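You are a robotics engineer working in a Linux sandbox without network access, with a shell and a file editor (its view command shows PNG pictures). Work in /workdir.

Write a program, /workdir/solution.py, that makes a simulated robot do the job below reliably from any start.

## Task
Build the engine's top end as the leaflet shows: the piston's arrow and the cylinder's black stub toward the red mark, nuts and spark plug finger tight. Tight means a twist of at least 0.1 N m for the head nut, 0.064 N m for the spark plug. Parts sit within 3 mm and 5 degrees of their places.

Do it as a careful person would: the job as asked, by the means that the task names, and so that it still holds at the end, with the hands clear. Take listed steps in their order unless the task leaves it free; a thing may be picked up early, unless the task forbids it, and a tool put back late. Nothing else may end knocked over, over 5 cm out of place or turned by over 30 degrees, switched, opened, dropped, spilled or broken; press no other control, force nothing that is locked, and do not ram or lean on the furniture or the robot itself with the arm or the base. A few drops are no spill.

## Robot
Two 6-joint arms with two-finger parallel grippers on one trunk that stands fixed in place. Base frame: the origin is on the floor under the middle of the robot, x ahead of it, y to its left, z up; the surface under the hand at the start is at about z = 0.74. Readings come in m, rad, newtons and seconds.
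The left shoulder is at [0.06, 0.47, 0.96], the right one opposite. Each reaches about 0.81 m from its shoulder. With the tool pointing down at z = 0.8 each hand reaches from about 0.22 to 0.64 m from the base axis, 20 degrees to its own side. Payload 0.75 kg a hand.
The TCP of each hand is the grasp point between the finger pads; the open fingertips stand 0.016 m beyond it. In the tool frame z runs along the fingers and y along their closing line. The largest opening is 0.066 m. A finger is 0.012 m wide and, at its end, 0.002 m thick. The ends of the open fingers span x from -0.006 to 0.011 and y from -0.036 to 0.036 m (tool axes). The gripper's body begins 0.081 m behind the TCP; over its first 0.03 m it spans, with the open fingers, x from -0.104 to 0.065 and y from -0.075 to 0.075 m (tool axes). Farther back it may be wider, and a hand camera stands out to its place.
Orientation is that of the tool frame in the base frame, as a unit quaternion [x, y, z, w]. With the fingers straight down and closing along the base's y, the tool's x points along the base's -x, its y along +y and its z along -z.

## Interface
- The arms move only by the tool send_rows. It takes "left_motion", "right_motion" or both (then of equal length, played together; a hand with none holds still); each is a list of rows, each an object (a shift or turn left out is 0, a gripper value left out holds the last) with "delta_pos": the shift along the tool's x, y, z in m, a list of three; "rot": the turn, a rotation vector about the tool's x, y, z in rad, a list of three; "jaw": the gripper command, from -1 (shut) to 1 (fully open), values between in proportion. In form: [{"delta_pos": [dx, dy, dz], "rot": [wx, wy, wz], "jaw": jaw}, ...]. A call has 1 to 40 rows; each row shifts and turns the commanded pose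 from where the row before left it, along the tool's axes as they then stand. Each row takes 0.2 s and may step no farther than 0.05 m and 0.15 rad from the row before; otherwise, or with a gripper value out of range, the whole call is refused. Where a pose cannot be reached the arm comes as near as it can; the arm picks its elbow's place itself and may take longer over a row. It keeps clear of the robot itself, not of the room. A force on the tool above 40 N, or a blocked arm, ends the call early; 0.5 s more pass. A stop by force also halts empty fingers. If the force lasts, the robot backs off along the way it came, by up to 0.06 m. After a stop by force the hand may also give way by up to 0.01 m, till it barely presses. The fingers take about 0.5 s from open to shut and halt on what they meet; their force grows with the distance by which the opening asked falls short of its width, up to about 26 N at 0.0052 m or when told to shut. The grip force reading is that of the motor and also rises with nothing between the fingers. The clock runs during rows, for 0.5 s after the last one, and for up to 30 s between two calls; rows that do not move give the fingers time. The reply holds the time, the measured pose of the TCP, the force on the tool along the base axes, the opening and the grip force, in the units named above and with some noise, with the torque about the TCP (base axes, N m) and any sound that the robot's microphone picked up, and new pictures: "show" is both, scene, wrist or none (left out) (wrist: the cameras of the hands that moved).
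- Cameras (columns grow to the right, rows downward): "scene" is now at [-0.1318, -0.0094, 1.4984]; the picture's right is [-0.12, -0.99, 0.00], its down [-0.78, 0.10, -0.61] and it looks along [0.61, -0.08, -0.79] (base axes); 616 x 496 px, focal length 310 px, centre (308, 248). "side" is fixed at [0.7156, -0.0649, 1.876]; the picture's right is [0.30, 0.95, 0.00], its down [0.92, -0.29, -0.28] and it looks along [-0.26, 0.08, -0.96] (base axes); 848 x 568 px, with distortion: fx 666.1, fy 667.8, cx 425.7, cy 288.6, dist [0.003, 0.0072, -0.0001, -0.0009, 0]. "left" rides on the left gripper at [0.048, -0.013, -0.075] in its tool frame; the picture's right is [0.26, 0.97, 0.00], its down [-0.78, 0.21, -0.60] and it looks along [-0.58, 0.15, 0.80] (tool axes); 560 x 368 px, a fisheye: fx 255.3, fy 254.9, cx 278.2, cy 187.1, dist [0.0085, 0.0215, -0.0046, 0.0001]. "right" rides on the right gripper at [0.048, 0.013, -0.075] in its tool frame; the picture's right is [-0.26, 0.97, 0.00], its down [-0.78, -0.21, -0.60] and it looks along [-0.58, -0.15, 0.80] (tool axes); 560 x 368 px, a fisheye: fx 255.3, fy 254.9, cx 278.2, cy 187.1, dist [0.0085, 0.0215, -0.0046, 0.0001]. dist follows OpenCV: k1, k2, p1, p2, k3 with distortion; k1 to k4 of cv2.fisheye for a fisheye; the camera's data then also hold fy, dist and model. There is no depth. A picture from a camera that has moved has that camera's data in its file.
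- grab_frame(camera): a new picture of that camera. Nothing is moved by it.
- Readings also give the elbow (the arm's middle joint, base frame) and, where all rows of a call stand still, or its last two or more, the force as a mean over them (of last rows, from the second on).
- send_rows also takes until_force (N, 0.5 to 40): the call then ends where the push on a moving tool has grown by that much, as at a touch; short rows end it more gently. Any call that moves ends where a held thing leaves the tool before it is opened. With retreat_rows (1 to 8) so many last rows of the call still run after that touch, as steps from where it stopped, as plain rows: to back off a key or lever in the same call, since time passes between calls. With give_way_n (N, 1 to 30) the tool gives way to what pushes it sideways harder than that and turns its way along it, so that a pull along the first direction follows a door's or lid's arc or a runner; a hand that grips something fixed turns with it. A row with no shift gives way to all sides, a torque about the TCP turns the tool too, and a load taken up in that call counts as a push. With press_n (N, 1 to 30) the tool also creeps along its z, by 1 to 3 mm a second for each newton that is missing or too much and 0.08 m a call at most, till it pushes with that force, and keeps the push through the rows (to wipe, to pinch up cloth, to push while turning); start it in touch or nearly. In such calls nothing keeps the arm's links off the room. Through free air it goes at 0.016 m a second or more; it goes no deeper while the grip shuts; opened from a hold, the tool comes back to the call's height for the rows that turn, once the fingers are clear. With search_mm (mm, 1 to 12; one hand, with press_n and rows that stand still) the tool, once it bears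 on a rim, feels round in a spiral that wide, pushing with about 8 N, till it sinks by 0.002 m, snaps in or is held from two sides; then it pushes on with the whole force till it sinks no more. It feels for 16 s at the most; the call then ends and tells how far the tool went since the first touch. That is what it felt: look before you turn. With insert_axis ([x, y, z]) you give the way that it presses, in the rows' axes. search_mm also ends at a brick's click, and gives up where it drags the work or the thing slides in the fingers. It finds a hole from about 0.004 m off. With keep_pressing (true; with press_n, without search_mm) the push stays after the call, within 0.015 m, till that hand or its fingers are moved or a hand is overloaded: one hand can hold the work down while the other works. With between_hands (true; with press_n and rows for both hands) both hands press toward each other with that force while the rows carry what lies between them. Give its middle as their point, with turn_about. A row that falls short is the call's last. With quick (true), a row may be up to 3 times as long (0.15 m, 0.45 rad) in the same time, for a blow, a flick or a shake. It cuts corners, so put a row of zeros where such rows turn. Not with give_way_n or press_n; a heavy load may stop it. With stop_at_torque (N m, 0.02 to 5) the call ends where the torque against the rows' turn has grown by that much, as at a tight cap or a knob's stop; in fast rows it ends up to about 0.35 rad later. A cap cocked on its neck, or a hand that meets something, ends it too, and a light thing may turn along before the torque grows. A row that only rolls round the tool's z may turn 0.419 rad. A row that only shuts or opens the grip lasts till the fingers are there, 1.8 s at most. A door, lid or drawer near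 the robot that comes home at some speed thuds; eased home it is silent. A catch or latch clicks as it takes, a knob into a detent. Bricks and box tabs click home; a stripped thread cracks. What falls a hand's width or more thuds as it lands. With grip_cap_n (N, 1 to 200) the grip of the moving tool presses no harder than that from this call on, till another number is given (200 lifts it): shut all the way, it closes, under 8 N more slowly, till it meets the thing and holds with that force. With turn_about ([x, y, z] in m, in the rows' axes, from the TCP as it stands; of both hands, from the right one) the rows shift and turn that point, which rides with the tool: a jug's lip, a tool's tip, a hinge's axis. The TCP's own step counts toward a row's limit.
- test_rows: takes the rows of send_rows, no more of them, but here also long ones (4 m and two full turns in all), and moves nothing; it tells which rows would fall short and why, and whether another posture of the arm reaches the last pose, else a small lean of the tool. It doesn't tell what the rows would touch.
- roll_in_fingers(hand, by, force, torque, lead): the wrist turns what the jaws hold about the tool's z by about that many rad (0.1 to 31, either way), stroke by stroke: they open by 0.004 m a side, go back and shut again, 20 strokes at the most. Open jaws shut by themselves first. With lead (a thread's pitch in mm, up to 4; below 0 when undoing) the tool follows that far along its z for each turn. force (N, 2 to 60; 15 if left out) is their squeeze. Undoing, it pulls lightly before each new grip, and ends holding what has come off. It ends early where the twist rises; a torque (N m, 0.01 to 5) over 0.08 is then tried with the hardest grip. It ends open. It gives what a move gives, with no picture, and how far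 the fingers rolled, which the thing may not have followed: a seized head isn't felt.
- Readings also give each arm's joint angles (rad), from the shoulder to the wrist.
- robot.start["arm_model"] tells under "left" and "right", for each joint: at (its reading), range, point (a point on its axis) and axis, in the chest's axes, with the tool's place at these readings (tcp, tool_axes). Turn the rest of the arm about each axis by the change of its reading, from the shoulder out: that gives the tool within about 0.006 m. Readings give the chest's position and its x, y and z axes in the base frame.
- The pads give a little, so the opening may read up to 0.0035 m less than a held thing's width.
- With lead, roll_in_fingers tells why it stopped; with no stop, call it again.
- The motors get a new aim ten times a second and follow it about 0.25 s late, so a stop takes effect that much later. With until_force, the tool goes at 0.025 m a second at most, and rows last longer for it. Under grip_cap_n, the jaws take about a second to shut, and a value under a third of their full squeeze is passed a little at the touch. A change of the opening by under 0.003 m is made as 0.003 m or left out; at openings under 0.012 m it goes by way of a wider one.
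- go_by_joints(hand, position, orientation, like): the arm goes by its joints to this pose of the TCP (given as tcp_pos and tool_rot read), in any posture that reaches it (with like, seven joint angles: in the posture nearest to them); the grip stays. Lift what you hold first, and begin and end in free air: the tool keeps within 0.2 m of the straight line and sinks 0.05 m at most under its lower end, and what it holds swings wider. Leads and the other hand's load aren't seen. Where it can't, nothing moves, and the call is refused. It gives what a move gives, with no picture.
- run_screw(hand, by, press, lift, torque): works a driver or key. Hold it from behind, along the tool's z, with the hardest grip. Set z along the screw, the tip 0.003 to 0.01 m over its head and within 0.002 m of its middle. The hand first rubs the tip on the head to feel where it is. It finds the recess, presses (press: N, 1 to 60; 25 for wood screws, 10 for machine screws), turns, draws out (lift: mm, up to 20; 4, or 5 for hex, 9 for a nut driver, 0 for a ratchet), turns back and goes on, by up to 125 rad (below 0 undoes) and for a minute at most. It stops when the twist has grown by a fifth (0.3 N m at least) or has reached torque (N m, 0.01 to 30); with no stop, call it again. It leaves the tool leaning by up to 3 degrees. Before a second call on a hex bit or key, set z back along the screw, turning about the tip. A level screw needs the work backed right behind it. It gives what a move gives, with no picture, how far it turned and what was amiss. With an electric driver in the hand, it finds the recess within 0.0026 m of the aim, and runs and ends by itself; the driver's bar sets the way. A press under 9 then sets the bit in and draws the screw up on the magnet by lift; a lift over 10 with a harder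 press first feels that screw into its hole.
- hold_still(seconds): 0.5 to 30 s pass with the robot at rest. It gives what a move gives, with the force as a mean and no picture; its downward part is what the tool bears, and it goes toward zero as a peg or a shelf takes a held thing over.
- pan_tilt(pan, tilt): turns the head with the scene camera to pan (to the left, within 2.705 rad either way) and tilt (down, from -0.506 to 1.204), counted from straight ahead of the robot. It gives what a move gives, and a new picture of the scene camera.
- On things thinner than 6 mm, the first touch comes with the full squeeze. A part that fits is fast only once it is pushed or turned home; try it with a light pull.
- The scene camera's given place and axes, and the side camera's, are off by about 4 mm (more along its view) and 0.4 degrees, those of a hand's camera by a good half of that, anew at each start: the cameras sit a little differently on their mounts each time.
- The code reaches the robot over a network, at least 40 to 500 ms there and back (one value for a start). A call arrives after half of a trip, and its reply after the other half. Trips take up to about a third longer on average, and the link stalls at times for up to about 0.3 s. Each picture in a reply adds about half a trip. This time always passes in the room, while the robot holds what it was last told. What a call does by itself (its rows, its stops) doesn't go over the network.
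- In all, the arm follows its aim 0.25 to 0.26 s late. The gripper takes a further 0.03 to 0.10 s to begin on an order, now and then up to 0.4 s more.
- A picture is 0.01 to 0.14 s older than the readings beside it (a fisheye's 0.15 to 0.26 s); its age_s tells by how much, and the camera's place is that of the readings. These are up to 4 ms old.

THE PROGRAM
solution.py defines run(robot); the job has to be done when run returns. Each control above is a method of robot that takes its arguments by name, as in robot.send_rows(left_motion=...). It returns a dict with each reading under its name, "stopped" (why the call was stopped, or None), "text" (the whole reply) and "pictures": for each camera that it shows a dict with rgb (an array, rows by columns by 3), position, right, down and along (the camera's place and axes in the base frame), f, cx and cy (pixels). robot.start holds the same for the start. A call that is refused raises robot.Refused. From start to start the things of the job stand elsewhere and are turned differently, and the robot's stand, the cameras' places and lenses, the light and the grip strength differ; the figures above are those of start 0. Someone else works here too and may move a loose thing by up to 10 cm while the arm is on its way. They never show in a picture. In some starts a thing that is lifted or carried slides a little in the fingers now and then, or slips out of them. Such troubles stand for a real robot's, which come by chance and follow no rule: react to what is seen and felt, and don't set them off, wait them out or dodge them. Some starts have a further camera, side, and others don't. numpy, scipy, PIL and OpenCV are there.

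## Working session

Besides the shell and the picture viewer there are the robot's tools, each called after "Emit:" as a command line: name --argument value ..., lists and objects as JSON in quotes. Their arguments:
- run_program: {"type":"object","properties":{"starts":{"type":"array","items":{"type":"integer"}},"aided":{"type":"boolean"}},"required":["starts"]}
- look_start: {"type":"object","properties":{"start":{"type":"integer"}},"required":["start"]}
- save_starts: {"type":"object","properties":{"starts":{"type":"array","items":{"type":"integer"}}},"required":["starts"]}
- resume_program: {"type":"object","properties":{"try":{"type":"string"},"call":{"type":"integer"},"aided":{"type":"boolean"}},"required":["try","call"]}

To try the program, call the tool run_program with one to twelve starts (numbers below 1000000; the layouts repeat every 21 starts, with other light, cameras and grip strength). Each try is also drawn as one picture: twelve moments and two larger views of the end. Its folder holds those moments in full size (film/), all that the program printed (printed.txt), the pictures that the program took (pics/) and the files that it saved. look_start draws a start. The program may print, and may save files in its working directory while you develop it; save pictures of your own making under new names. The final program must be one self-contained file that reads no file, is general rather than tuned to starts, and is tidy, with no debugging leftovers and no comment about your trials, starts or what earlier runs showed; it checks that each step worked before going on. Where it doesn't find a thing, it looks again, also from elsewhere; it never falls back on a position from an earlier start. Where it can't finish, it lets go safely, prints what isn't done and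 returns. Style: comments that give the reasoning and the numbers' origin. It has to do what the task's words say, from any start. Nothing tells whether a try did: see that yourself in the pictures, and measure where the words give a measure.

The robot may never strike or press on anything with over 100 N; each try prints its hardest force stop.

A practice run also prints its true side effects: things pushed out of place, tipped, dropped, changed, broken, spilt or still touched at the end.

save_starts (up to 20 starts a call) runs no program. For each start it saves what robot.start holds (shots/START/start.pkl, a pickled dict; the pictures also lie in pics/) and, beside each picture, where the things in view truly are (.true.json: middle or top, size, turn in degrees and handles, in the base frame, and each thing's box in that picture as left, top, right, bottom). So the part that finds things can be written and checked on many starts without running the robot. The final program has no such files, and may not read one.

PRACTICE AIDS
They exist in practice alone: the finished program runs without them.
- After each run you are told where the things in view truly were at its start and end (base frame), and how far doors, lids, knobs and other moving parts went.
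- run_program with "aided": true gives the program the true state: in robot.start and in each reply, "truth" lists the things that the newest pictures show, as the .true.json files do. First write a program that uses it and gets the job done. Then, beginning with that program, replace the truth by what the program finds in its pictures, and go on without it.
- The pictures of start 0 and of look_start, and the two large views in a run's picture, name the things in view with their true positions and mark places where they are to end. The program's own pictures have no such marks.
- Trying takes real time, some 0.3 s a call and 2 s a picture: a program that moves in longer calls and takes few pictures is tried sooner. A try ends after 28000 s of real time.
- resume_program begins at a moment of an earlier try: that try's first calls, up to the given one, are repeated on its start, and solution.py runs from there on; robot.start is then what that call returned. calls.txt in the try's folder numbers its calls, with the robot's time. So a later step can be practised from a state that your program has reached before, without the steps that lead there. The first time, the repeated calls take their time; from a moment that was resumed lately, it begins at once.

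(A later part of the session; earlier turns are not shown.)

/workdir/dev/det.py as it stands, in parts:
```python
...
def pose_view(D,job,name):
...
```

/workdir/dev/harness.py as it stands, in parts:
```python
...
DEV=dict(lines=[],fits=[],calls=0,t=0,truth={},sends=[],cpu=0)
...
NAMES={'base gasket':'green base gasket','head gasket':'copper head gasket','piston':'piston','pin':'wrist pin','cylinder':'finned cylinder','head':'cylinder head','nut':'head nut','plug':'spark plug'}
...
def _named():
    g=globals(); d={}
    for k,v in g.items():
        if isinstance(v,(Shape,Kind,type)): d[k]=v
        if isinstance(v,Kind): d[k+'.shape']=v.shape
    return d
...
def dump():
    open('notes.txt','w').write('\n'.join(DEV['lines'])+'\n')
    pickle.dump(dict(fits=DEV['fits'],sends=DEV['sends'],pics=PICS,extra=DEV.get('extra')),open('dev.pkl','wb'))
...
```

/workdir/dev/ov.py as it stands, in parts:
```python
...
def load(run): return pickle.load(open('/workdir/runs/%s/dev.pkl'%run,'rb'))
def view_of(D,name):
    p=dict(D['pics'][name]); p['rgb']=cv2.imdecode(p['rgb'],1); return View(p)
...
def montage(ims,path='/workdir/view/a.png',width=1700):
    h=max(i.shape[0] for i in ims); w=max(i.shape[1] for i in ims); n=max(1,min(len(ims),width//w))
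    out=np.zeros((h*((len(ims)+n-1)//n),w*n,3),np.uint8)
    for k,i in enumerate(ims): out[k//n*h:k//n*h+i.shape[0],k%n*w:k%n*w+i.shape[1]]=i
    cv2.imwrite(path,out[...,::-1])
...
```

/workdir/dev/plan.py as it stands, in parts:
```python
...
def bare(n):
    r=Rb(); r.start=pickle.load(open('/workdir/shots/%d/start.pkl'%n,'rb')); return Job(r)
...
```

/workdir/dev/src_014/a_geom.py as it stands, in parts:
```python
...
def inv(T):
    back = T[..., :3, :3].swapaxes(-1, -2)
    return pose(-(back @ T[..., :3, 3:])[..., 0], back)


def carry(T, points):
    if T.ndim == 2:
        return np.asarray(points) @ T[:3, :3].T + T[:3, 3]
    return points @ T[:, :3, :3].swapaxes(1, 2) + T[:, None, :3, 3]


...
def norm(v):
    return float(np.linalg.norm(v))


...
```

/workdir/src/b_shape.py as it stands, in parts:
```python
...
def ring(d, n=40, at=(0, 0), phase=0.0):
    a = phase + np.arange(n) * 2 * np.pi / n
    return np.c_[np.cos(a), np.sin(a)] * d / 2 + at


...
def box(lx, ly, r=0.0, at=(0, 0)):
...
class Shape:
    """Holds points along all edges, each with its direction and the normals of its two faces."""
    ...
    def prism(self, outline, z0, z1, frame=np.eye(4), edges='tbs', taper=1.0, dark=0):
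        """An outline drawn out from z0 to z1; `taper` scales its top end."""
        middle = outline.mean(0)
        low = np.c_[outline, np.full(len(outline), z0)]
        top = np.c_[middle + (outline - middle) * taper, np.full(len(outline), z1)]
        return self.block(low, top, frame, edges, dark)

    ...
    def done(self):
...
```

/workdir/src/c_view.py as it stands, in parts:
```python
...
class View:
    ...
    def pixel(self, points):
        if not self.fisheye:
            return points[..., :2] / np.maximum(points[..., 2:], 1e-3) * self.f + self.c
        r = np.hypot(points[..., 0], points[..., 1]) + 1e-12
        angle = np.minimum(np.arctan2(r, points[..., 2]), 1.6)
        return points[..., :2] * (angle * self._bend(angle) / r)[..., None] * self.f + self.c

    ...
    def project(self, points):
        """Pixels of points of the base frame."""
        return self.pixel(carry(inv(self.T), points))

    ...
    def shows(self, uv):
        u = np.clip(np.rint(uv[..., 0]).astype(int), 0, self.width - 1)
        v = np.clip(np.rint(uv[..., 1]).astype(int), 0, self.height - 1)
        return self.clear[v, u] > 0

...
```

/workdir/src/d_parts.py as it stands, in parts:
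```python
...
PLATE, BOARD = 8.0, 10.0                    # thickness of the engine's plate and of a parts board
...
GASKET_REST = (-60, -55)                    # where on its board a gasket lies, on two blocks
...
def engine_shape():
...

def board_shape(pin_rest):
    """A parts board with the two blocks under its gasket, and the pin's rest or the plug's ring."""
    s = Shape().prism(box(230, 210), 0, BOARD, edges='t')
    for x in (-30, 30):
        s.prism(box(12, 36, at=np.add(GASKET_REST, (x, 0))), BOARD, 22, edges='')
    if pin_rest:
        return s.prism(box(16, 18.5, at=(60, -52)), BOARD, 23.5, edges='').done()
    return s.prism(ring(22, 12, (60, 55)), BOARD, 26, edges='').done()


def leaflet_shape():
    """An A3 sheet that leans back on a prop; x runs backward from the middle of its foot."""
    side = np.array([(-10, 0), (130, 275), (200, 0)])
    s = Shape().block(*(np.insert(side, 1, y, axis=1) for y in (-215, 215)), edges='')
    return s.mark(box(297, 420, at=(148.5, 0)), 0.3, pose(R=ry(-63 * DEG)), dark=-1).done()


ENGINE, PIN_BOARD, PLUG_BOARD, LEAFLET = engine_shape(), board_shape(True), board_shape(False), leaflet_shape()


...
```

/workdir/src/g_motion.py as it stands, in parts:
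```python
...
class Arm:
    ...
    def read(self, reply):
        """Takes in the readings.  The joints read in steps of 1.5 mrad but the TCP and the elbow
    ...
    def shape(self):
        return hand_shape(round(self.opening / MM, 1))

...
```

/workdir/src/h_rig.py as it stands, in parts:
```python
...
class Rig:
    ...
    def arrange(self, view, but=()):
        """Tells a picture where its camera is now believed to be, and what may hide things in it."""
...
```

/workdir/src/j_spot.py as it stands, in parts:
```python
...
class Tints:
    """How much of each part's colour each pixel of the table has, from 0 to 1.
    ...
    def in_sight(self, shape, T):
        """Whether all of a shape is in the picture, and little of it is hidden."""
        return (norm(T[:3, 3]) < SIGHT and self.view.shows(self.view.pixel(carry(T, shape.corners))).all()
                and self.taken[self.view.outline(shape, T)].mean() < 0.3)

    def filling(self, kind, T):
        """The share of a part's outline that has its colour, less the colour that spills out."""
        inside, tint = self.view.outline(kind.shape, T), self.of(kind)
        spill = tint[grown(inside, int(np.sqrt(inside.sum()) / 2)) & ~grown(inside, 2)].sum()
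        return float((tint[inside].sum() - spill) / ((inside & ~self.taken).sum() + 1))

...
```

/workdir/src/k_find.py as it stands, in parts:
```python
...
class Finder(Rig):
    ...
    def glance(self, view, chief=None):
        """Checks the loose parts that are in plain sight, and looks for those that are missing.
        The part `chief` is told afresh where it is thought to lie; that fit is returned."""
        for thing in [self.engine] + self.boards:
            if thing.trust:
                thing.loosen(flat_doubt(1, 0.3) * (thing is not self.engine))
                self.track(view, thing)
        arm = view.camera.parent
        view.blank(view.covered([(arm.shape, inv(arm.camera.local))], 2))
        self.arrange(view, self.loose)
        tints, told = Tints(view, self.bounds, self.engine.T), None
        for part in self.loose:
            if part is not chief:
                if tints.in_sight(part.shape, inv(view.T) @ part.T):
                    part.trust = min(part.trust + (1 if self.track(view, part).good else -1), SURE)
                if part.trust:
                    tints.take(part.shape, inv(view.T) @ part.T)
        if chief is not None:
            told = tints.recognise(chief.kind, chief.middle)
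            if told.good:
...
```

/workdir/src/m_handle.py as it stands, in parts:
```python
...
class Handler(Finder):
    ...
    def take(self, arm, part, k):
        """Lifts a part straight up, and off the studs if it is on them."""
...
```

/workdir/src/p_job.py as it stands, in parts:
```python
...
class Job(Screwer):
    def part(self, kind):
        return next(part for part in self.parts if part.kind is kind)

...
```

```bash
cd /workdir; grep -v "settle\|  hold" runs/015_start1/notes.txt | cut -c1-170 | grep -v "fit.*\(engine\|board\|hand\)" | head -60
```

```text
   0    0 ===== finding the parts
   3    5 fixture 60 0.746 150 [ 0.465 -0.036  0.74 ] -90.29 2
   3    5   fit 003_scene leaflet 0.80 n119 s3.4  [-2.5 -0.4 13.2 -0.0 -0.1 -0.2]
   3    5 fixture 2080 0.7357 119 [0.657 0.146 0.74 ] -10.71 2
   3    5 fixture 60 0.713 80 [0.432 0.257 0.74 ] -113 2
   3    5 fixture 60 0.8665 73 [ 0.436 -0.297  0.74 ] -90.4 2
  23   81   spotted 023_right plug 0.68 TRUE [ 99. -26.  12.] yaw 119.0/26 tilt 79/76 est-true [-0.2 -3.7  1. ]
  23   81   spotted 023_right nut 0.66 TRUE [  68. -148.    8.] yaw 32.0/5 tilt 0/6 est-true [ 1.4 -6.2 10.5]
  25   88   fit 025_right plug 0.56 n54 s0.3  [0.5 0.1 -0.0 0.0 0.3 0.1]
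  25   88   fit 025_right nut 0.56 n37 s3.2  [-1.6 2.8 -11.0 -1.9 -1.3 -0.3]
  25   88   spotted 025_right piston 0.66 TRUE [  8. -88.  21.] yaw -133.0/-135 tilt 14/23 est-true [ 6.  -8.3 -6.7]
  27   95   spotted 027_right head 0.68 TRUE [307. 193.  11.] yaw 68.0/67 tilt 0/0 est-true [-4.1 -4.1  2.2]
  29  101   spotted 029_right cylinder 0.75 TRUE [-294.   85.   37.] yaw -28.0/-28 tilt 0/1 est-true [-0.6  0.7 -2. ]
  31  108   fit 031_right nut 0.55 n33 s0.7  [-0.0 0.6 0.5 0.1 -0.5 0.6]
  31  108   spotted 031_right nut 0.59 TRUE [ 445. -123.    8.] yaw 68.0/50 tilt 0/14 est-true [-4.1 -1.4 10.2]
  31  108   spotted 031_right nut 0.70 TRUE [ 400. -155.    8.] yaw -94.0/48 tilt 0/4 est-true [-4.3 -0.8  8.6]
  31  108   spotted 031_right nut 0.70 TRUE [ 225. -178.    8.] yaw 51.0/15 tilt 0/7 est-true [-2.1 -5.3  8.9]
  33  114   fit 033_right head 0.62 n227 s1.9  [-0.9 -0.9 -0.6 0.1 -0.2 0.3]
  40  133   fit 040_left piston 0.37 n79 s4.2 BAD [1.2 -2.1 8.2 -0.2 -0.5 -0.7]
  40  133   fit 040_left nut 0.42 n27 s0.5  [0.0 0.1 -0.3 -0.0 0.1 -0.0]
  42  140   fit 042_left nut 0.56 n42 s1.1  [0.2 -0.5 0.2 -0.2 -0.2 1.1]
  42  140   fit 042_left nut 0.46 n38 s2.7  [0.8 1.8 -9.3 -1.8 -0.6 0.6]
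  42  140   spotted 042_left piston 0.62 TRUE [  8. -87.  21.] yaw -133.0/49 tilt 14/27 est-true [ 4.4 -4.  -2.2]
  47  154   fit 047_right plug 0.56 n63 s1.0  [-0.3 0.4 -0.2 0.2 0.7 1.3]
  47  154   fit 047_right nut 0.57 n39 s0.9  [0.1 -0.2 -2.3 -0.1 -0.6 -0.7]
  49  162   fit 049_right piston 0.47 n97 s3.5  [-5.1 2.6 5.9 5.0 9.4 0.5]
  49  162   fit 049_right nut 0.58 n41 s0.5  [0.1 -0.2 -0.1 -0.3 -0.2 0.6]
  51  169   fit 051_right head 0.67 n247 s1.8  [-0.3 -0.1 -0.3 -0.7 0.0 -0.4]
  51  169   fit 051_right nut 0.44 n35 s2.9  [0.5 -0.6 -9.3 1.7 -3.1 3.1]
  51  169   fit 051_right nut 0.56 n35 s2.0  [-1.1 -1.3 -5.5 0.4 -1.0 0.6]
  56  182   fit 056_left cylinder 0.80 n194 s4.3  [-2.3 -3.0 3.4 0.0 0.1 0.3]
  56  182 SNAP s1
  56  182 ===== the base gasket
  59  191   fit 059_right plug 0.65 n65 s0.5  [0.1 0.2 0.1 0.1 -0.0 1.0]
  59  191   fit 059_right nut 0.70 n34 s0.8  [0.2 -0.2 -0.2 -0.5 -0.3 -0.2]
  59  191   spotted 059_right pin 0.45 TRUE [-264. -102.   26.] yaw -113.0/43 tilt 90/6 est-true [ 102.9 -342.7   -9.2]
  61  196   fit 061_right piston 0.51 n109 s1.9  [-0.0 1.1 -0.6 1.2 0.0 -0.3]
  61  196   fit 061_right plug 0.52 n56 s0.4  [-0.0 -0.0 -0.1 0.1 -0.2 -0.1]
  61  196   fit 061_right nut 0.57 n37 s0.4  [-0.0 -0.1 0.1 -0.1 0.1 -0.4]
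  63  203   fit 063_right head 0.67 n223 s0.9  [0.6 -0.1 -0.3 0.1 -0.0 0.1]
  65  209   fit 065_right cylinder 0.78 n153 s1.8  [1.2 0.1 0.1 0.1 0.1 -0.3]
  67  216   fit 067_right nut 0.56 n33 s0.6  [0.0 0.5 0.3 0.3 -0.1 -0.3]
  67  216   fit 067_right nut 0.61 n32 s0.9  [-0.7 -0.1 0.1 -0.1 0.8 0.9]
  67  216   fit 067_right nut 0.67 n38 s0.6  [-0.2 0.1 -0.0 0.8 0.4 0.1]
  67  216   fit 067_right nut 0.69 n38 s0.5  [-0.2 -0.2 -0.0 -0.9 0.1 0.9]
  69  221   fit 069_right head 0.63 n226 s0.8  [-0.1 -0.2 0.2 0.1 -0.1 0.1]
  76  240   fit 076_left piston 0.36 n84 s0.8 BAD [0.1 0.3 -0.2 0.3 -0.0 0.1]
  76  240   fit 076_left nut 0.43 n27 s0.5  [0.1 0.1 -0.2 0.0 0.0 -0.0]
  78  246   fit 078_left nut 0.39 n33 s1.3 BAD [0.7 -0.4 -0.2 -0.1 -0.2 0.7]
  83  259   fit 083_right head 0.63 n180 s0.6  [0.2 0.1 -0.2 0.0 0.0 0.0]
  83  259   fit 083_right plug 0.62 n68 s0.7  [0.2 -0.2 0.1 0.0 0.0 0.1]
  83  259   fit 083_right pin 0.22 n27 s1.0 BAD [0.8 0.2 -2.1 -0.4 0.2 -0.8]
  83  259   fit 083_right nut 0.38 n29 s0.6 BAD [-0.1 0.4 -0.3 0.5 0.1 -0.9]
  83  259   fit 083_right nut 0.50 n34 s0.8  [0.0 0.1 -0.7 0.3 -0.0 -0.3]
  85  266   fit 085_right piston 0.49 n97 s0.6  [0.1 0.3 0.0 0.4 -0.2 0.1]
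  85  266   fit 085_right nut 0.58 n41 s0.5  [0.1 -0.1 0.0 -0.4 -0.3 0.2]
  87  274   fit 087_right nut 0.50 n35 s0.8  [-0.8 0.0 0.1 -0.0 0.6 0.5]
  87  274   fit 087_right nut 0.56 n36 s0.9  [0.4 -0.1 -0.3 0.0 -0.5 -0.5]
  92  287   fit 092_left cylinder 0.78 n135 s1.1  [-0.1 -0.3 0.4 0.0 -0.2 0.0]
  99  306   spotted 099_right piston 0.75 TRUE [  8. -88.  21.] yaw -133.0/-134 tilt 14/15 est-true [-0.9  2.1 -6.6]
```

```bash
cd /workdir && cat dev/det.py dev/close.py dev/ov.py; ls runs/015_start1 | head -20; ls -la runs/015_start1/dev.pkl; du -sh runs; df -h . | tail -1
```

```text
exec(open('/workdir/dev/plan.py').read()); exec('def load'+open('/workdir/dev/ov.py').read().split("if __name__")[0].split('def load')[1])
def prep(run):
    D=load(run); n=int(run.split('start')[1]); job=bare(n%21)
    f=[f for f in D['fits'] if f['what']=='engine' and f['good'] and f['pic']<'024'][-1]; E=f['cam']@f['T']
    put_at(job.engine,pose((*E[:2,3],TABLE),rz(heading(E[:3,0]))),flat_doubt(1,0.3)); job.bounds=np.array([(0.25,-0.63),(0.78,0.5)])
    truth={}
    for f in D['fits']:
        if f['pic']<'055':
            for t in f['truth'] or []: truth[(t['name'],)+tuple(np.round(t['centre'],2))]=t
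    return D,job,list(truth.values())
def pose_view(D,job,name):
    f=[f for f in D['fits'] if f['pic']==name][-1]; v=view_of(D,name); v.name=name
    for a in job.arms: a.error[:]=0; a.q=job.home(a); a._pose=None; job.belief.forget(a,np.diag(np.r_[SLOP,SAG*0+1e-6,SLOP]**2))
    if 'scene' in name: v.camera=Frame(job.belief,f['cam'],doubt(3,0.4))
    else:
        a=getattr(job,name.split('_')[1]); h=[g for g in D['fits'] if g['pic']==name and g['what']=='hand '+a.side]
        if h: a.camera.set(inv(h[0]['T']),doubt(0.2,0.1),a); a.opening=float(h[0]['shape'][11:-1])*MM
        a.q=joints_for(a.side,f['cam']@inv(a.camera.local)); a._pose=None; v.camera=a.camera
    job.arrange(v); return v
exec(open('/workdir/dev/det.py').read())
ims=[]
for r in sorted(glob.glob('runs/01[234]_*')):
    try: D,job,truth=prep(r[5:])
    except Exception as e: print(r,e); continue
    for kind in [k for k in PARTS[:8] if k.name in sys.argv[1:]]:
      for f in D['fits']:
        if f['what']!=kind.name or f['held']: continue
        W=f['cam']@f['T']; m=carry(W,kind.shape.middle)
        if m[2]>0.81 or norm(f['T'][:3,3])<0.125: continue
        v=pose_view(D,job,f['pic']); t0=time.process_time(); T=Tints(v,job.bounds,job.engine.T); g=T.recognise(kind,m+RANDOM.normal(0,0.003,3))
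        d=np.array(apart(kind,g.T,f['T']))/[MM,DEG]; ex=''
        if kind is CYLINDER:
            fl=v.fit(kind.shape,g.T@pose(R=rz(np.pi)),doubt(1,1),width=1.0); ex='flip %.3f'%fl.score
            if d[1]>90: ex+=' WRONG'
            c=np.clip(v.pixel(carry(g.T,kind.shape.middle)).astype(int),100,[459,267]); im=v.rgb[c[1]-100:c[1]+100,c[0]-100:c[0]+100].copy(); cv2.putText(im,r[6:8]+r[14:]+' '+f['pic'][:3]+ex[10:],(2,12),0,0.45,(255,0,0)); ims.append(im)
        print(r[5:],f['pic'],kind.name,'%.3f fill %.2f'%(g.score,T.filling(kind,g.T)),g.good,'old %.2f'%f['score'],d.round(1),'dist %.0f'%(norm(g.T[:3,3])*1e3),ex,'%.1fs'%(time.process_time()-t0),flush=True)
if ims: montage(ims)
"""usage: ov.py run_start pic[:what] ... [-s scale] [-r radius_px] [-n]  overlay of the fits on the pictures"""
import sys,pickle,glob
exec(''.join(open(f).read() for f in sorted(glob.glob('/workdir/src/[a-y]_*.py'))))
np.set_printoptions(linewidth=200,suppress=True,precision=3)
def load(run): return pickle.load(open('/workdir/runs/%s/dev.pkl'%run,'rb'))
def view_of(D,name):
    p=dict(D['pics'][name]); p['rgb']=cv2.imdecode(p['rgb'],1); return View(p)
def overlay(D,name,what=None,scale=2,rad=None,plain=False,gain=1.0):
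    v=view_of(D,name); fits=[f for f in D['fits'] if f['pic']==name]
    im=cv2.resize(np.clip(255*(v.rgb/255.)**(1/gain),0,255).astype(np.uint8),None,fx=scale,fy=scale,interpolation=cv2.INTER_CUBIC)
    mid=None
    for f in fits:
        sh=eval(f['shape']); v.covers=[(eval(k),T) for k,T in f['covers'] if k]
        i,uv,n=v.edges(sh,f['T'],2.5)
        if what and what in f['what']: mid=v.pixel(carry(f['T'],sh.middle if f['what']!='engine' else np.array([0,0,.13])))
        if plain: continue
        for p in (uv+0.5)*scale-0.5: cv2.circle(im,(int(round(p[0])),int(round(p[1]))),0 if scale<4 else 1,(0,255,0) if f['good'] else (255,0,0),-1)
    if rad and mid is not None:
        c=(np.clip(mid,rad,[v.width-rad,v.height-rad])*scale).astype(int); r=int(rad*scale); im=im[max(c[1]-r,0):c[1]+r,max(c[0]-r,0):c[0]+r].copy()
    cv2.putText(im,name,(4,14),0,0.5,(255,255,0),1); return im
def montage(ims,path='/workdir/view/a.png',width=1700):
    h=max(i.shape[0] for i in ims); w=max(i.shape[1] for i in ims); n=max(1,min(len(ims),width//w))
    out=np.zeros((h*((len(ims)+n-1)//n),w*n,3),np.uint8)
    for k,i in enumerate(ims): out[k//n*h:k//n*h+i.shape[0],k%n*w:k%n*w+i.shape[1]]=i
    cv2.imwrite(path,out[...,::-1])
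if __name__=='__main__':
    import argparse
    ap=argparse.ArgumentParser(); ap.add_argument('items',nargs='+'); ap.add_argument('-s',type=float,default=1.4); ap.add_argument('-r',type=int); ap.add_argument('-n',action='store_true'); ap.add_argument('-g',type=float,default=1.0); ap.add_argument('-w')
    a=ap.parse_args(); ims=[]
    for it in a.items:
        if '_start' in it: D=load(it); continue
        name,_,what=it.partition(':')
        for nm in ([name] if '_' in name else [k for k in D['pics'] if k.startswith('%03d_'%int(name))]):
            ims.append(overlay(D,nm,what or a.w,a.s,a.r,a.n,a.g))
    montage(ims)
calls.txt
dev.pkl
film
film.png
notes.txt
pics
printed.txt
snap_s1_56.b64
solution.py
-rw-r--r-- 1 agent agent 71650059 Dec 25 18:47 runs/015_start1/dev.pkl
2.8G	runs
/dev/vda        252G  4.4G   77G   6% /
```

```bash
cd /workdir && cat > dev/gl.py <<'EOF'
# replay glance on the pictures of a run, with no part known: detections and false positives
exec(open('/workdir/dev/det.py').read())
def restored(run,snap='s1'):
    f=glob.glob('/workdir/runs/%s/snap_%s_*.b64'%(run,snap))[0]; n=int(run.split('start')[1]); b=bare(n%21)
    d={**_named(),'ROBOT':None,'LENSleft':b.left.lens,'LENSright':b.right.lens}; u=pickle.Unpickler(io.BytesIO(zlib.decompress(base64.b64decode(open(f).read())))); u.persistent_load=d.get
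    return u.load()
def all_truth(D):
    truth={}
    for f in D['fits']:
        for t in f['truth'] or []: truth[(t['name'],)+tuple(np.round(t['centre'],2))]=t
    return list(truth.values())
if __name__=='__main__':
  for run in sys.argv[2:]:
    D=load(run); job=restored(run); truth=all_truth(D); DEV['truth']['last']=truth
    names=[k for k in D['pics'] if 'scene' not in k and k>'022'][:int(sys.argv[1])]
    stats={}; P0=job.belief.P.copy(); F=[t.local for t in job.fixtures]; t0=time.process_time()
    for name in names:
        for p in job.parts: p.trust=0
        for t,T in zip(job.fixtures,F): t.local=T
        job.belief.P=P0.copy(); v=pose_view(D,job,name); job.glance(v)
        seen=[]
        for p in job.loose:
            c=[t for t in truth if t['name']==NAMES[p.kind.name]]; t=min(c,key=lambda t:norm(t['centre']-p.middle)); d=norm(t['centre']-p.middle)
            if d>0.025: print('  FALSE',run,name,p.kind.name,p.middle,'uv',v.project(p.middle).round())
            else: seen.append(t)
        for t in truth:
            if t['name'] in NAMES.values():
                k=(t['name'].split()[-1] if 'gasket' not in t['name'] else t['name'][:5],)+tuple(np.round(t['centre'][:2],1)); s=stats.setdefault(k,[0,0,[]])
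                l=carry(inv(v.T),t['centre']); uv=v.pixel(l)
                ins=norm(l)<0.36 and all(v.shows(uv+d) for d in ([25,0],[-25,0],[0,25],[0,-25],[0,0]))
                hit=any(t is x for x in seen); s[0]+=hit; s[1]+=ins or hit
                if ins and not hit: s[2].append(name[:3])
    print(run,'%.1fs/pic'%((time.process_time()-t0)/len(names)),' '.join('%s %d/%d%s'%(k[0],s[0],s[1],s[2][:3] if s[0]<0.34*s[1] else '') for k,s in sorted(stats.items())),flush=True)
EOF
python - <<'EOF'
import re
p='/workdir/src/k_find.py'; s=open(p).read()
s=s.replace("""        self.arrange(view, self.loose)
        tints, told = Tints(view, self.bounds, self.engine.T), None
""","""        self.arrange(view, self.loose + self.boards)
        tints, told = Tints(view, self.bounds, self.engine.T), None
        if self.boards[1].trust:
            tints.take(PLUG_RING, inv(view.T) @ self.boards[1].T)       # it looks much like a nut
""")
open(p,'w').write(s)
p='/workdir/src/d_parts.py'; s=open(p).read()
s=s.replace("""def board_shape(pin_rest):
    \"\"\"A parts board with the two blocks under its gasket, and the pin's rest or the plug's ring.\"\"\"
    s = Shape().prism(box(230, 210), 0, BOARD, edges='t')
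    for x in (-30, 30):
        s.prism(box(12, 36, at=np.add(GASKET_REST, (x, 0))), BOARD, 22, edges='')
    if pin_rest:
        return s.prism(box(16, 18.5, at=(60, -52)), BOARD, 23.5, edges='').done()
    return s.prism(ring(22, 12, (60, 55)), BOARD, 26, edges='').done()
""","""def board_shape(rest, height):
    \"\"\"A parts board with the two blocks under its gasket, and a rest for another part.\"\"\"
    s = Shape().prism(box(230, 210), 0, BOARD, edges='t')
    for x in (-30, 30):
        s.prism(box(12, 36, at=np.add(GASKET_REST, (x, 0))), BOARD, 22, edges='')
    return s.prism(rest, BOARD, height, edges='').done()
""")
s=s.replace("""ENGINE, PIN_BOARD, PLUG_BOARD, LEAFLET = engine_shape(), board_shape(True), board_shape(False), leaflet_shape()
""","""ENGINE, LEAFLET = engine_shape(), leaflet_shape()
PIN_BOARD = board_shape(box(16, 18.5, at=(60, -52)), 23.5)
PLUG_BOARD = board_shape(ring(22, 12, (60, 55)), 26)
PLUG_RING = Shape().prism(ring(22, 12, (60, 55)), BOARD, 26).done()
""")
open(p,'w').write(s)
EOF
export OMP_NUM_THREADS=1; (python dev/gl.py 30 015_start{0,1,2,5,6,9} > /tmp/g1.txt 2>&1 &  python dev/gl.py 30 015_start{10,12,14,16,17,20} > /tmp/g2.txt 2>&1; wait); cat /tmp/g1.txt /tmp/g2.txt
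```

```text
  FALSE 015_start0 033_right pin [ 0.478 -0.127  0.759] uv [494.  33.]
  FALSE 015_start0 057_right cylinder [ 0.557 -0.205  0.747] uv [262. 203.]
  FALSE 015_start0 067_right pin [ 0.478 -0.127  0.759] uv [494.  33.]
015_start0 1.9s/pic coppe 3/6 cylinder 4/4 green 6/6 head 1/5['033', '049', '057'] nut 7/7 nut 7/7 nut 7/8 nut 9/9 pin 5/5 piston 9/9 plug 4/4
  FALSE 015_start1 047_right pin [ 0.366 -0.282  0.757] uv [355.  41.]
  FALSE 015_start1 059_right pin [ 0.465 -0.127  0.757] uv [354. 160.]
015_start1 1.6s/pic coppe 4/6 cylinder 2/4 green 4/4 head 6/9 nut 5/5 nut 6/6 nut 3/4 nut 11/11 pin 9/9 piston 5/7 plug 7/7
  FALSE 015_start2 025_right head [ 0.572 -0.243  0.761] uv [329.  68.]
  FALSE 015_start2 031_right pin [ 0.56  -0.276  0.757] uv [345.  20.]
  FALSE 015_start2 059_right pin [ 0.557 -0.119  0.757] uv [355. 177.]
  FALSE 015_start2 077_right pin [ 0.555 -0.12   0.756] uv [364. 269.]
015_start2 1.5s/pic coppe 4/5 cylinder 2/2 green 2/5 head 2/4 nut 7/7 nut 6/6 nut 4/4 nut 5/5 pin 2/4 piston 7/7 plug 6/8
  FALSE 015_start5 053_right pin [ 0.597 -0.414  0.76 ] uv [392. 245.]
015_start5 1.5s/pic coppe 5/5 cylinder 4/5 green 2/4 head 4/4 nut 9/9 nut 10/10 nut 6/6 pin 4/4 piston 4/4 plug 6/6
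  FALSE 015_start6 033_right pin [ 0.473 -0.121  0.759] uv [494.  32.]
  FALSE 015_start6 049_right pin [ 0.383 -0.27   0.76 ] uv [372.  49.]
  FALSE 015_start6 057_right pin [ 0.585 -0.39   0.761] uv [127. 184.]
015_start6 1.5s/pic coppe 4/6 cylinder 4/5 green 4/5 head 2/2 nut 7/7 nut 10/10 nut 11/11 nut 8/8 pin 10/10 piston 7/7 plug 6/6
  FALSE 015_start9 055_right pin [ 0.459 -0.122  0.757] uv [347.  18.]
015_start9 1.7s/pic coppe 4/8 cylinder 3/3 green 6/6 head 5/5 nut 10/10 nut 5/5 nut 8/8 nut 6/6 pin 3/3 piston 6/6 plug 9/9
015_start10 1.2s/pic coppe 5/6 cylinder 4/5 green 2/4 head 4/5 nut 6/6 nut 6/6 nut 7/7 nut 7/8 pin 7/7 piston 8/8 plug 5/5
015_start12 1.7s/pic coppe 1/6['023', '027', '057'] cylinder 1/3['038', '072'] green 0/0 head 6/6 nut 18/18 nut 9/9 nut 9/9 pin 6/6 piston 1/1 plug 5/5
  FALSE 015_start14 035_right pin [ 0.351 -0.126  0.759] uv [486. 123.]
  FALSE 015_start14 047_right pin [ 0.454 -0.174  0.755] uv [325. 251.]
  FALSE 015_start14 051_right pin [0.472 0.11  0.753] uv [494.  45.]
  FALSE 015_start14 063_right pin [ 0.351 -0.127  0.759] uv [487. 121.]
015_start14 1.6s/pic coppe 2/4 cylinder 4/6 green 2/3 head 3/5 nut 11/11 nut 9/9 nut 3/5 nut 5/5 pin 7/7 piston 4/4 plug 6/7
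  FALSE 015_start16 023_right pin [ 0.331 -0.223  0.762] uv [383.  26.]
  FALSE 015_start16 027_right pin [ 0.33  -0.223  0.757] uv [515.  85.]
  FALSE 015_start16 057_right pin [ 0.332 -0.223  0.759] uv [385.  27.]
015_start16 1.6s/pic coppe 5/7 cylinder 1/3['025', '063'] green 4/4 head 6/6 nut 8/8 nut 6/6 nut 13/13 pin 4/4 piston 8/8 plug 6/8
  FALSE 015_start17 032_left pin [0.697 0.247 0.758] uv [168. 224.]
  FALSE 015_start17 039_right pin [ 0.694 -0.257  0.758] uv [445.  88.]
  FALSE 015_start17 067_right pin [ 0.694 -0.257  0.758] uv [442.  85.]
  FALSE 015_start17 081_right pin [ 0.694 -0.253  0.762] uv [200.  20.]
015_start17 1.3s/pic coppe 4/6 cylinder 1/4['030', '052', '070'] green 3/4 head 2/2 nut 7/7 nut 7/7 nut 4/6 nut 3/5 pin 4/5 piston 6/6 plug 1/3['039', '067']
  FALSE 015_start20 063_right pin [ 0.521 -0.455  0.758] uv [261.  18.]
015_start20 1.4s/pic coppe 5/6 cylinder 2/2 green 6/6 head 1/4['031', '049', '067'] nut 9/9 nut 7/7 nut 7/7 nut 3/4 pin 5/5 piston 9/9 plug 6/6
```

```bash
cd /workdir && python - <<'EOF'
s=open('dev/gl.py').read()
s=s.replace("if __name__=='__main__':","""LOG=[]
_rec=Tints.recognise
def rec(s,kind,place):
    f=_rec(s,kind,place)
    if f.T is not None:
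        m=carry(s.view.T@f.T,kind.shape.middle); d=min([norm(t['centre']-m) for t in DEV['truth']['last'] if t['name']==NAMES[kind.name]]+[9])
        LOG.append((run,s.view.name,kind.name,d,f.score,s.filling(kind,f.T),s.in_sight(kind.shape,f.T),f.count,norm(f.T[:3,3]),f.good,*s.view.project(m)))
    return f
Tints.recognise=rec
if __name__=='__main__':""")
s+="  pickle.dump(LOG,open('/tmp/gl_%s.pkl'%sys.argv[2],'wb'))\n"
open('dev/gl.py','w').write(s)
EOF
export OMP_NUM_THREADS=1; (python dev/gl.py 30 015_start{0,1,2,5,6,9} > /tmp/g1.txt 2>&1 &  python dev/gl.py 30 015_start{10,12,14,16,17,20} > /tmp/g2.txt 2>&1; wait); cat > dev/glsum.py <<'EOF'
import pickle,glob,numpy as np
L=sum([pickle.load(open(f,'rb')) for f in glob.glob('/tmp/gl_*.pkl')],[])
np.set_printoptions(precision=2,suppress=True,linewidth=200)
for k in sorted({l[2] for l in L}):
    t=np.array([l[4:6] for l in L if l[2]==k and l[3]<0.025 and l[6]]); f=[l for l in L if l[2]==k and l[3]>=0.025 and l[6]]
    print(k,'true n',len(t),'score',np.percentile(t[:,0],[2,10,50,90]),'fill',np.percentile(t[:,1],[2,10,50,90]),'sum',np.percentile(t@[1,.4],[2,10,25,50]),'not in sight',len([l for l in L if l[2]==k and l[3]<0.025 and not l[6]]))
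    f.sort(key=lambda l:-l[4]-.4*l[5]); print('   false n',len(f),' '.join('%.2f/%.2f'%l[4:6] for l in f[:14]))
EOF
python dev/glsum.py
```

```text
base gasket true n 41 score [0.68 0.72 0.78 0.85] fill [0.66 0.67 0.69 0.71] sum [0.95 1.   1.03 1.06] not in sight 61
   false n 0 
cylinder true n 32 score [0.7  0.72 0.8  0.87] fill [0.83 0.84 0.9  0.94] sum [1.04 1.08 1.11 1.17] not in sight 67
   false n 66 0.42/0.66 0.42/0.65 0.41/0.64 0.41/0.57 0.41/0.58 0.41/0.58 0.33/0.77 0.30/0.79 0.38/0.59 0.36/0.63 0.36/0.63 0.32/0.71 0.31/0.73 0.36/0.59
head true n 43 score [0.45 0.61 0.68 0.78] fill [0.71 0.89 0.94 0.97] sum [0.74 0.99 1.02 1.05] not in sight 48
   false n 74 0.56/0.41 0.53/0.18 0.52/0.16 0.22/0.85 0.31/0.53 0.30/0.30 0.29/0.30 0.29/0.19 0.31/0.11 0.20/0.32 0.15/0.41 0.17/0.34 0.22/0.23 0.25/0.14
head gasket true n 46 score [0.64 0.68 0.75 0.9 ] fill [0.31 0.49 0.69 0.73] sum [0.92 0.95 0.99 1.03] not in sight 42
   false n 0 
nut true n 340 score [0.4  0.48 0.58 0.72] fill [0.35 0.43 0.55 0.66] sum [0.64 0.7  0.75 0.81] not in sight 42
   false n 25 0.54/0.11 0.48/0.07 0.50/0.00 0.45/0.10 0.51/-0.09 0.42/0.12 0.41/0.14 0.43/0.08 0.40/0.15 0.37/0.13 0.40/0.04 0.39/0.02 0.33/0.12 0.40/-0.06
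pin true n 66 score [0.48 0.6  0.68 0.76] fill [0.48 0.56 0.71 0.79] sum [0.76 0.85 0.92 0.95] not in sight 14
   false n 117 0.74/0.71 0.73/0.69 0.68/0.77 0.62/0.82 0.62/0.76 0.57/0.85 0.62/0.71 0.62/0.68 0.64/0.50 0.64/0.51 0.57/0.50 0.70/0.03 0.48/0.48 0.48/0.45
piston true n 76 score [0.46 0.54 0.61 0.68] fill [0.4  0.45 0.61 0.94] sum [0.71 0.75 0.8  0.84] not in sight 26
   false n 86 0.35/0.50 0.46/0.23 0.45/0.21 0.48/0.15 0.44/0.21 0.36/0.38 0.45/0.14 0.36/0.35 0.43/0.15 0.36/0.32 0.41/0.18 0.38/0.24 0.34/0.33 0.40/0.18
plug true n 71 score [0.37 0.45 0.56 0.63] fill [0.62 0.67 0.78 0.87] sum [0.7  0.75 0.82 0.87] not in sight 18
   false n 69 0.43/0.46 0.38/0.52 0.38/0.44 0.36/0.48 0.39/0.36 0.37/0.35 0.35/0.37 0.33/0.41 0.37/0.29 0.36/0.31 0.35/0.27 0.36/0.25 0.33/0.30 0.29/0.40
```

```bash
cd /workdir && cat > /tmp/fp.py <<'EOF'
exec(open('/workdir/dev/det.py').read())
L=sum([pickle.load(open(f,'rb')) for f in glob.glob('/tmp/gl_*.pkl')],[])
ims=[]; Ds={}
for l in L:
    if l[2]=='pin' and l[3]>=0.025 and l[9]:
        im=cv2.imread(glob.glob('/workdir/runs/%s/pics/*'%l[0])[0]) if 0 else None
        if l[0] not in Ds: Ds={l[0]:load(l[0])}
        v=view_of(Ds[l[0]],l[1]); im=cv2.copyMakeBorder(v.rgb,50,50,50,50,0); u,w=int(l[10])+50,int(l[11])+50
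        im=cv2.resize(im[w-45:w+45,u-45:u+45],None,fx=2,fy=2,interpolation=cv2.INTER_CUBIC); cv2.putText(im,'%s %s %.2f/%.2f'%(l[0][9:],l[1][:3],l[4],l[5]),(2,12),0,0.45,(255,0,0)); cv2.circle(im,(90,90),2,(255,0,0),-1); ims.append(im)
montage(ims,width=1300)
EOF
python /tmp/fp.py
```

```text
(no output)
```

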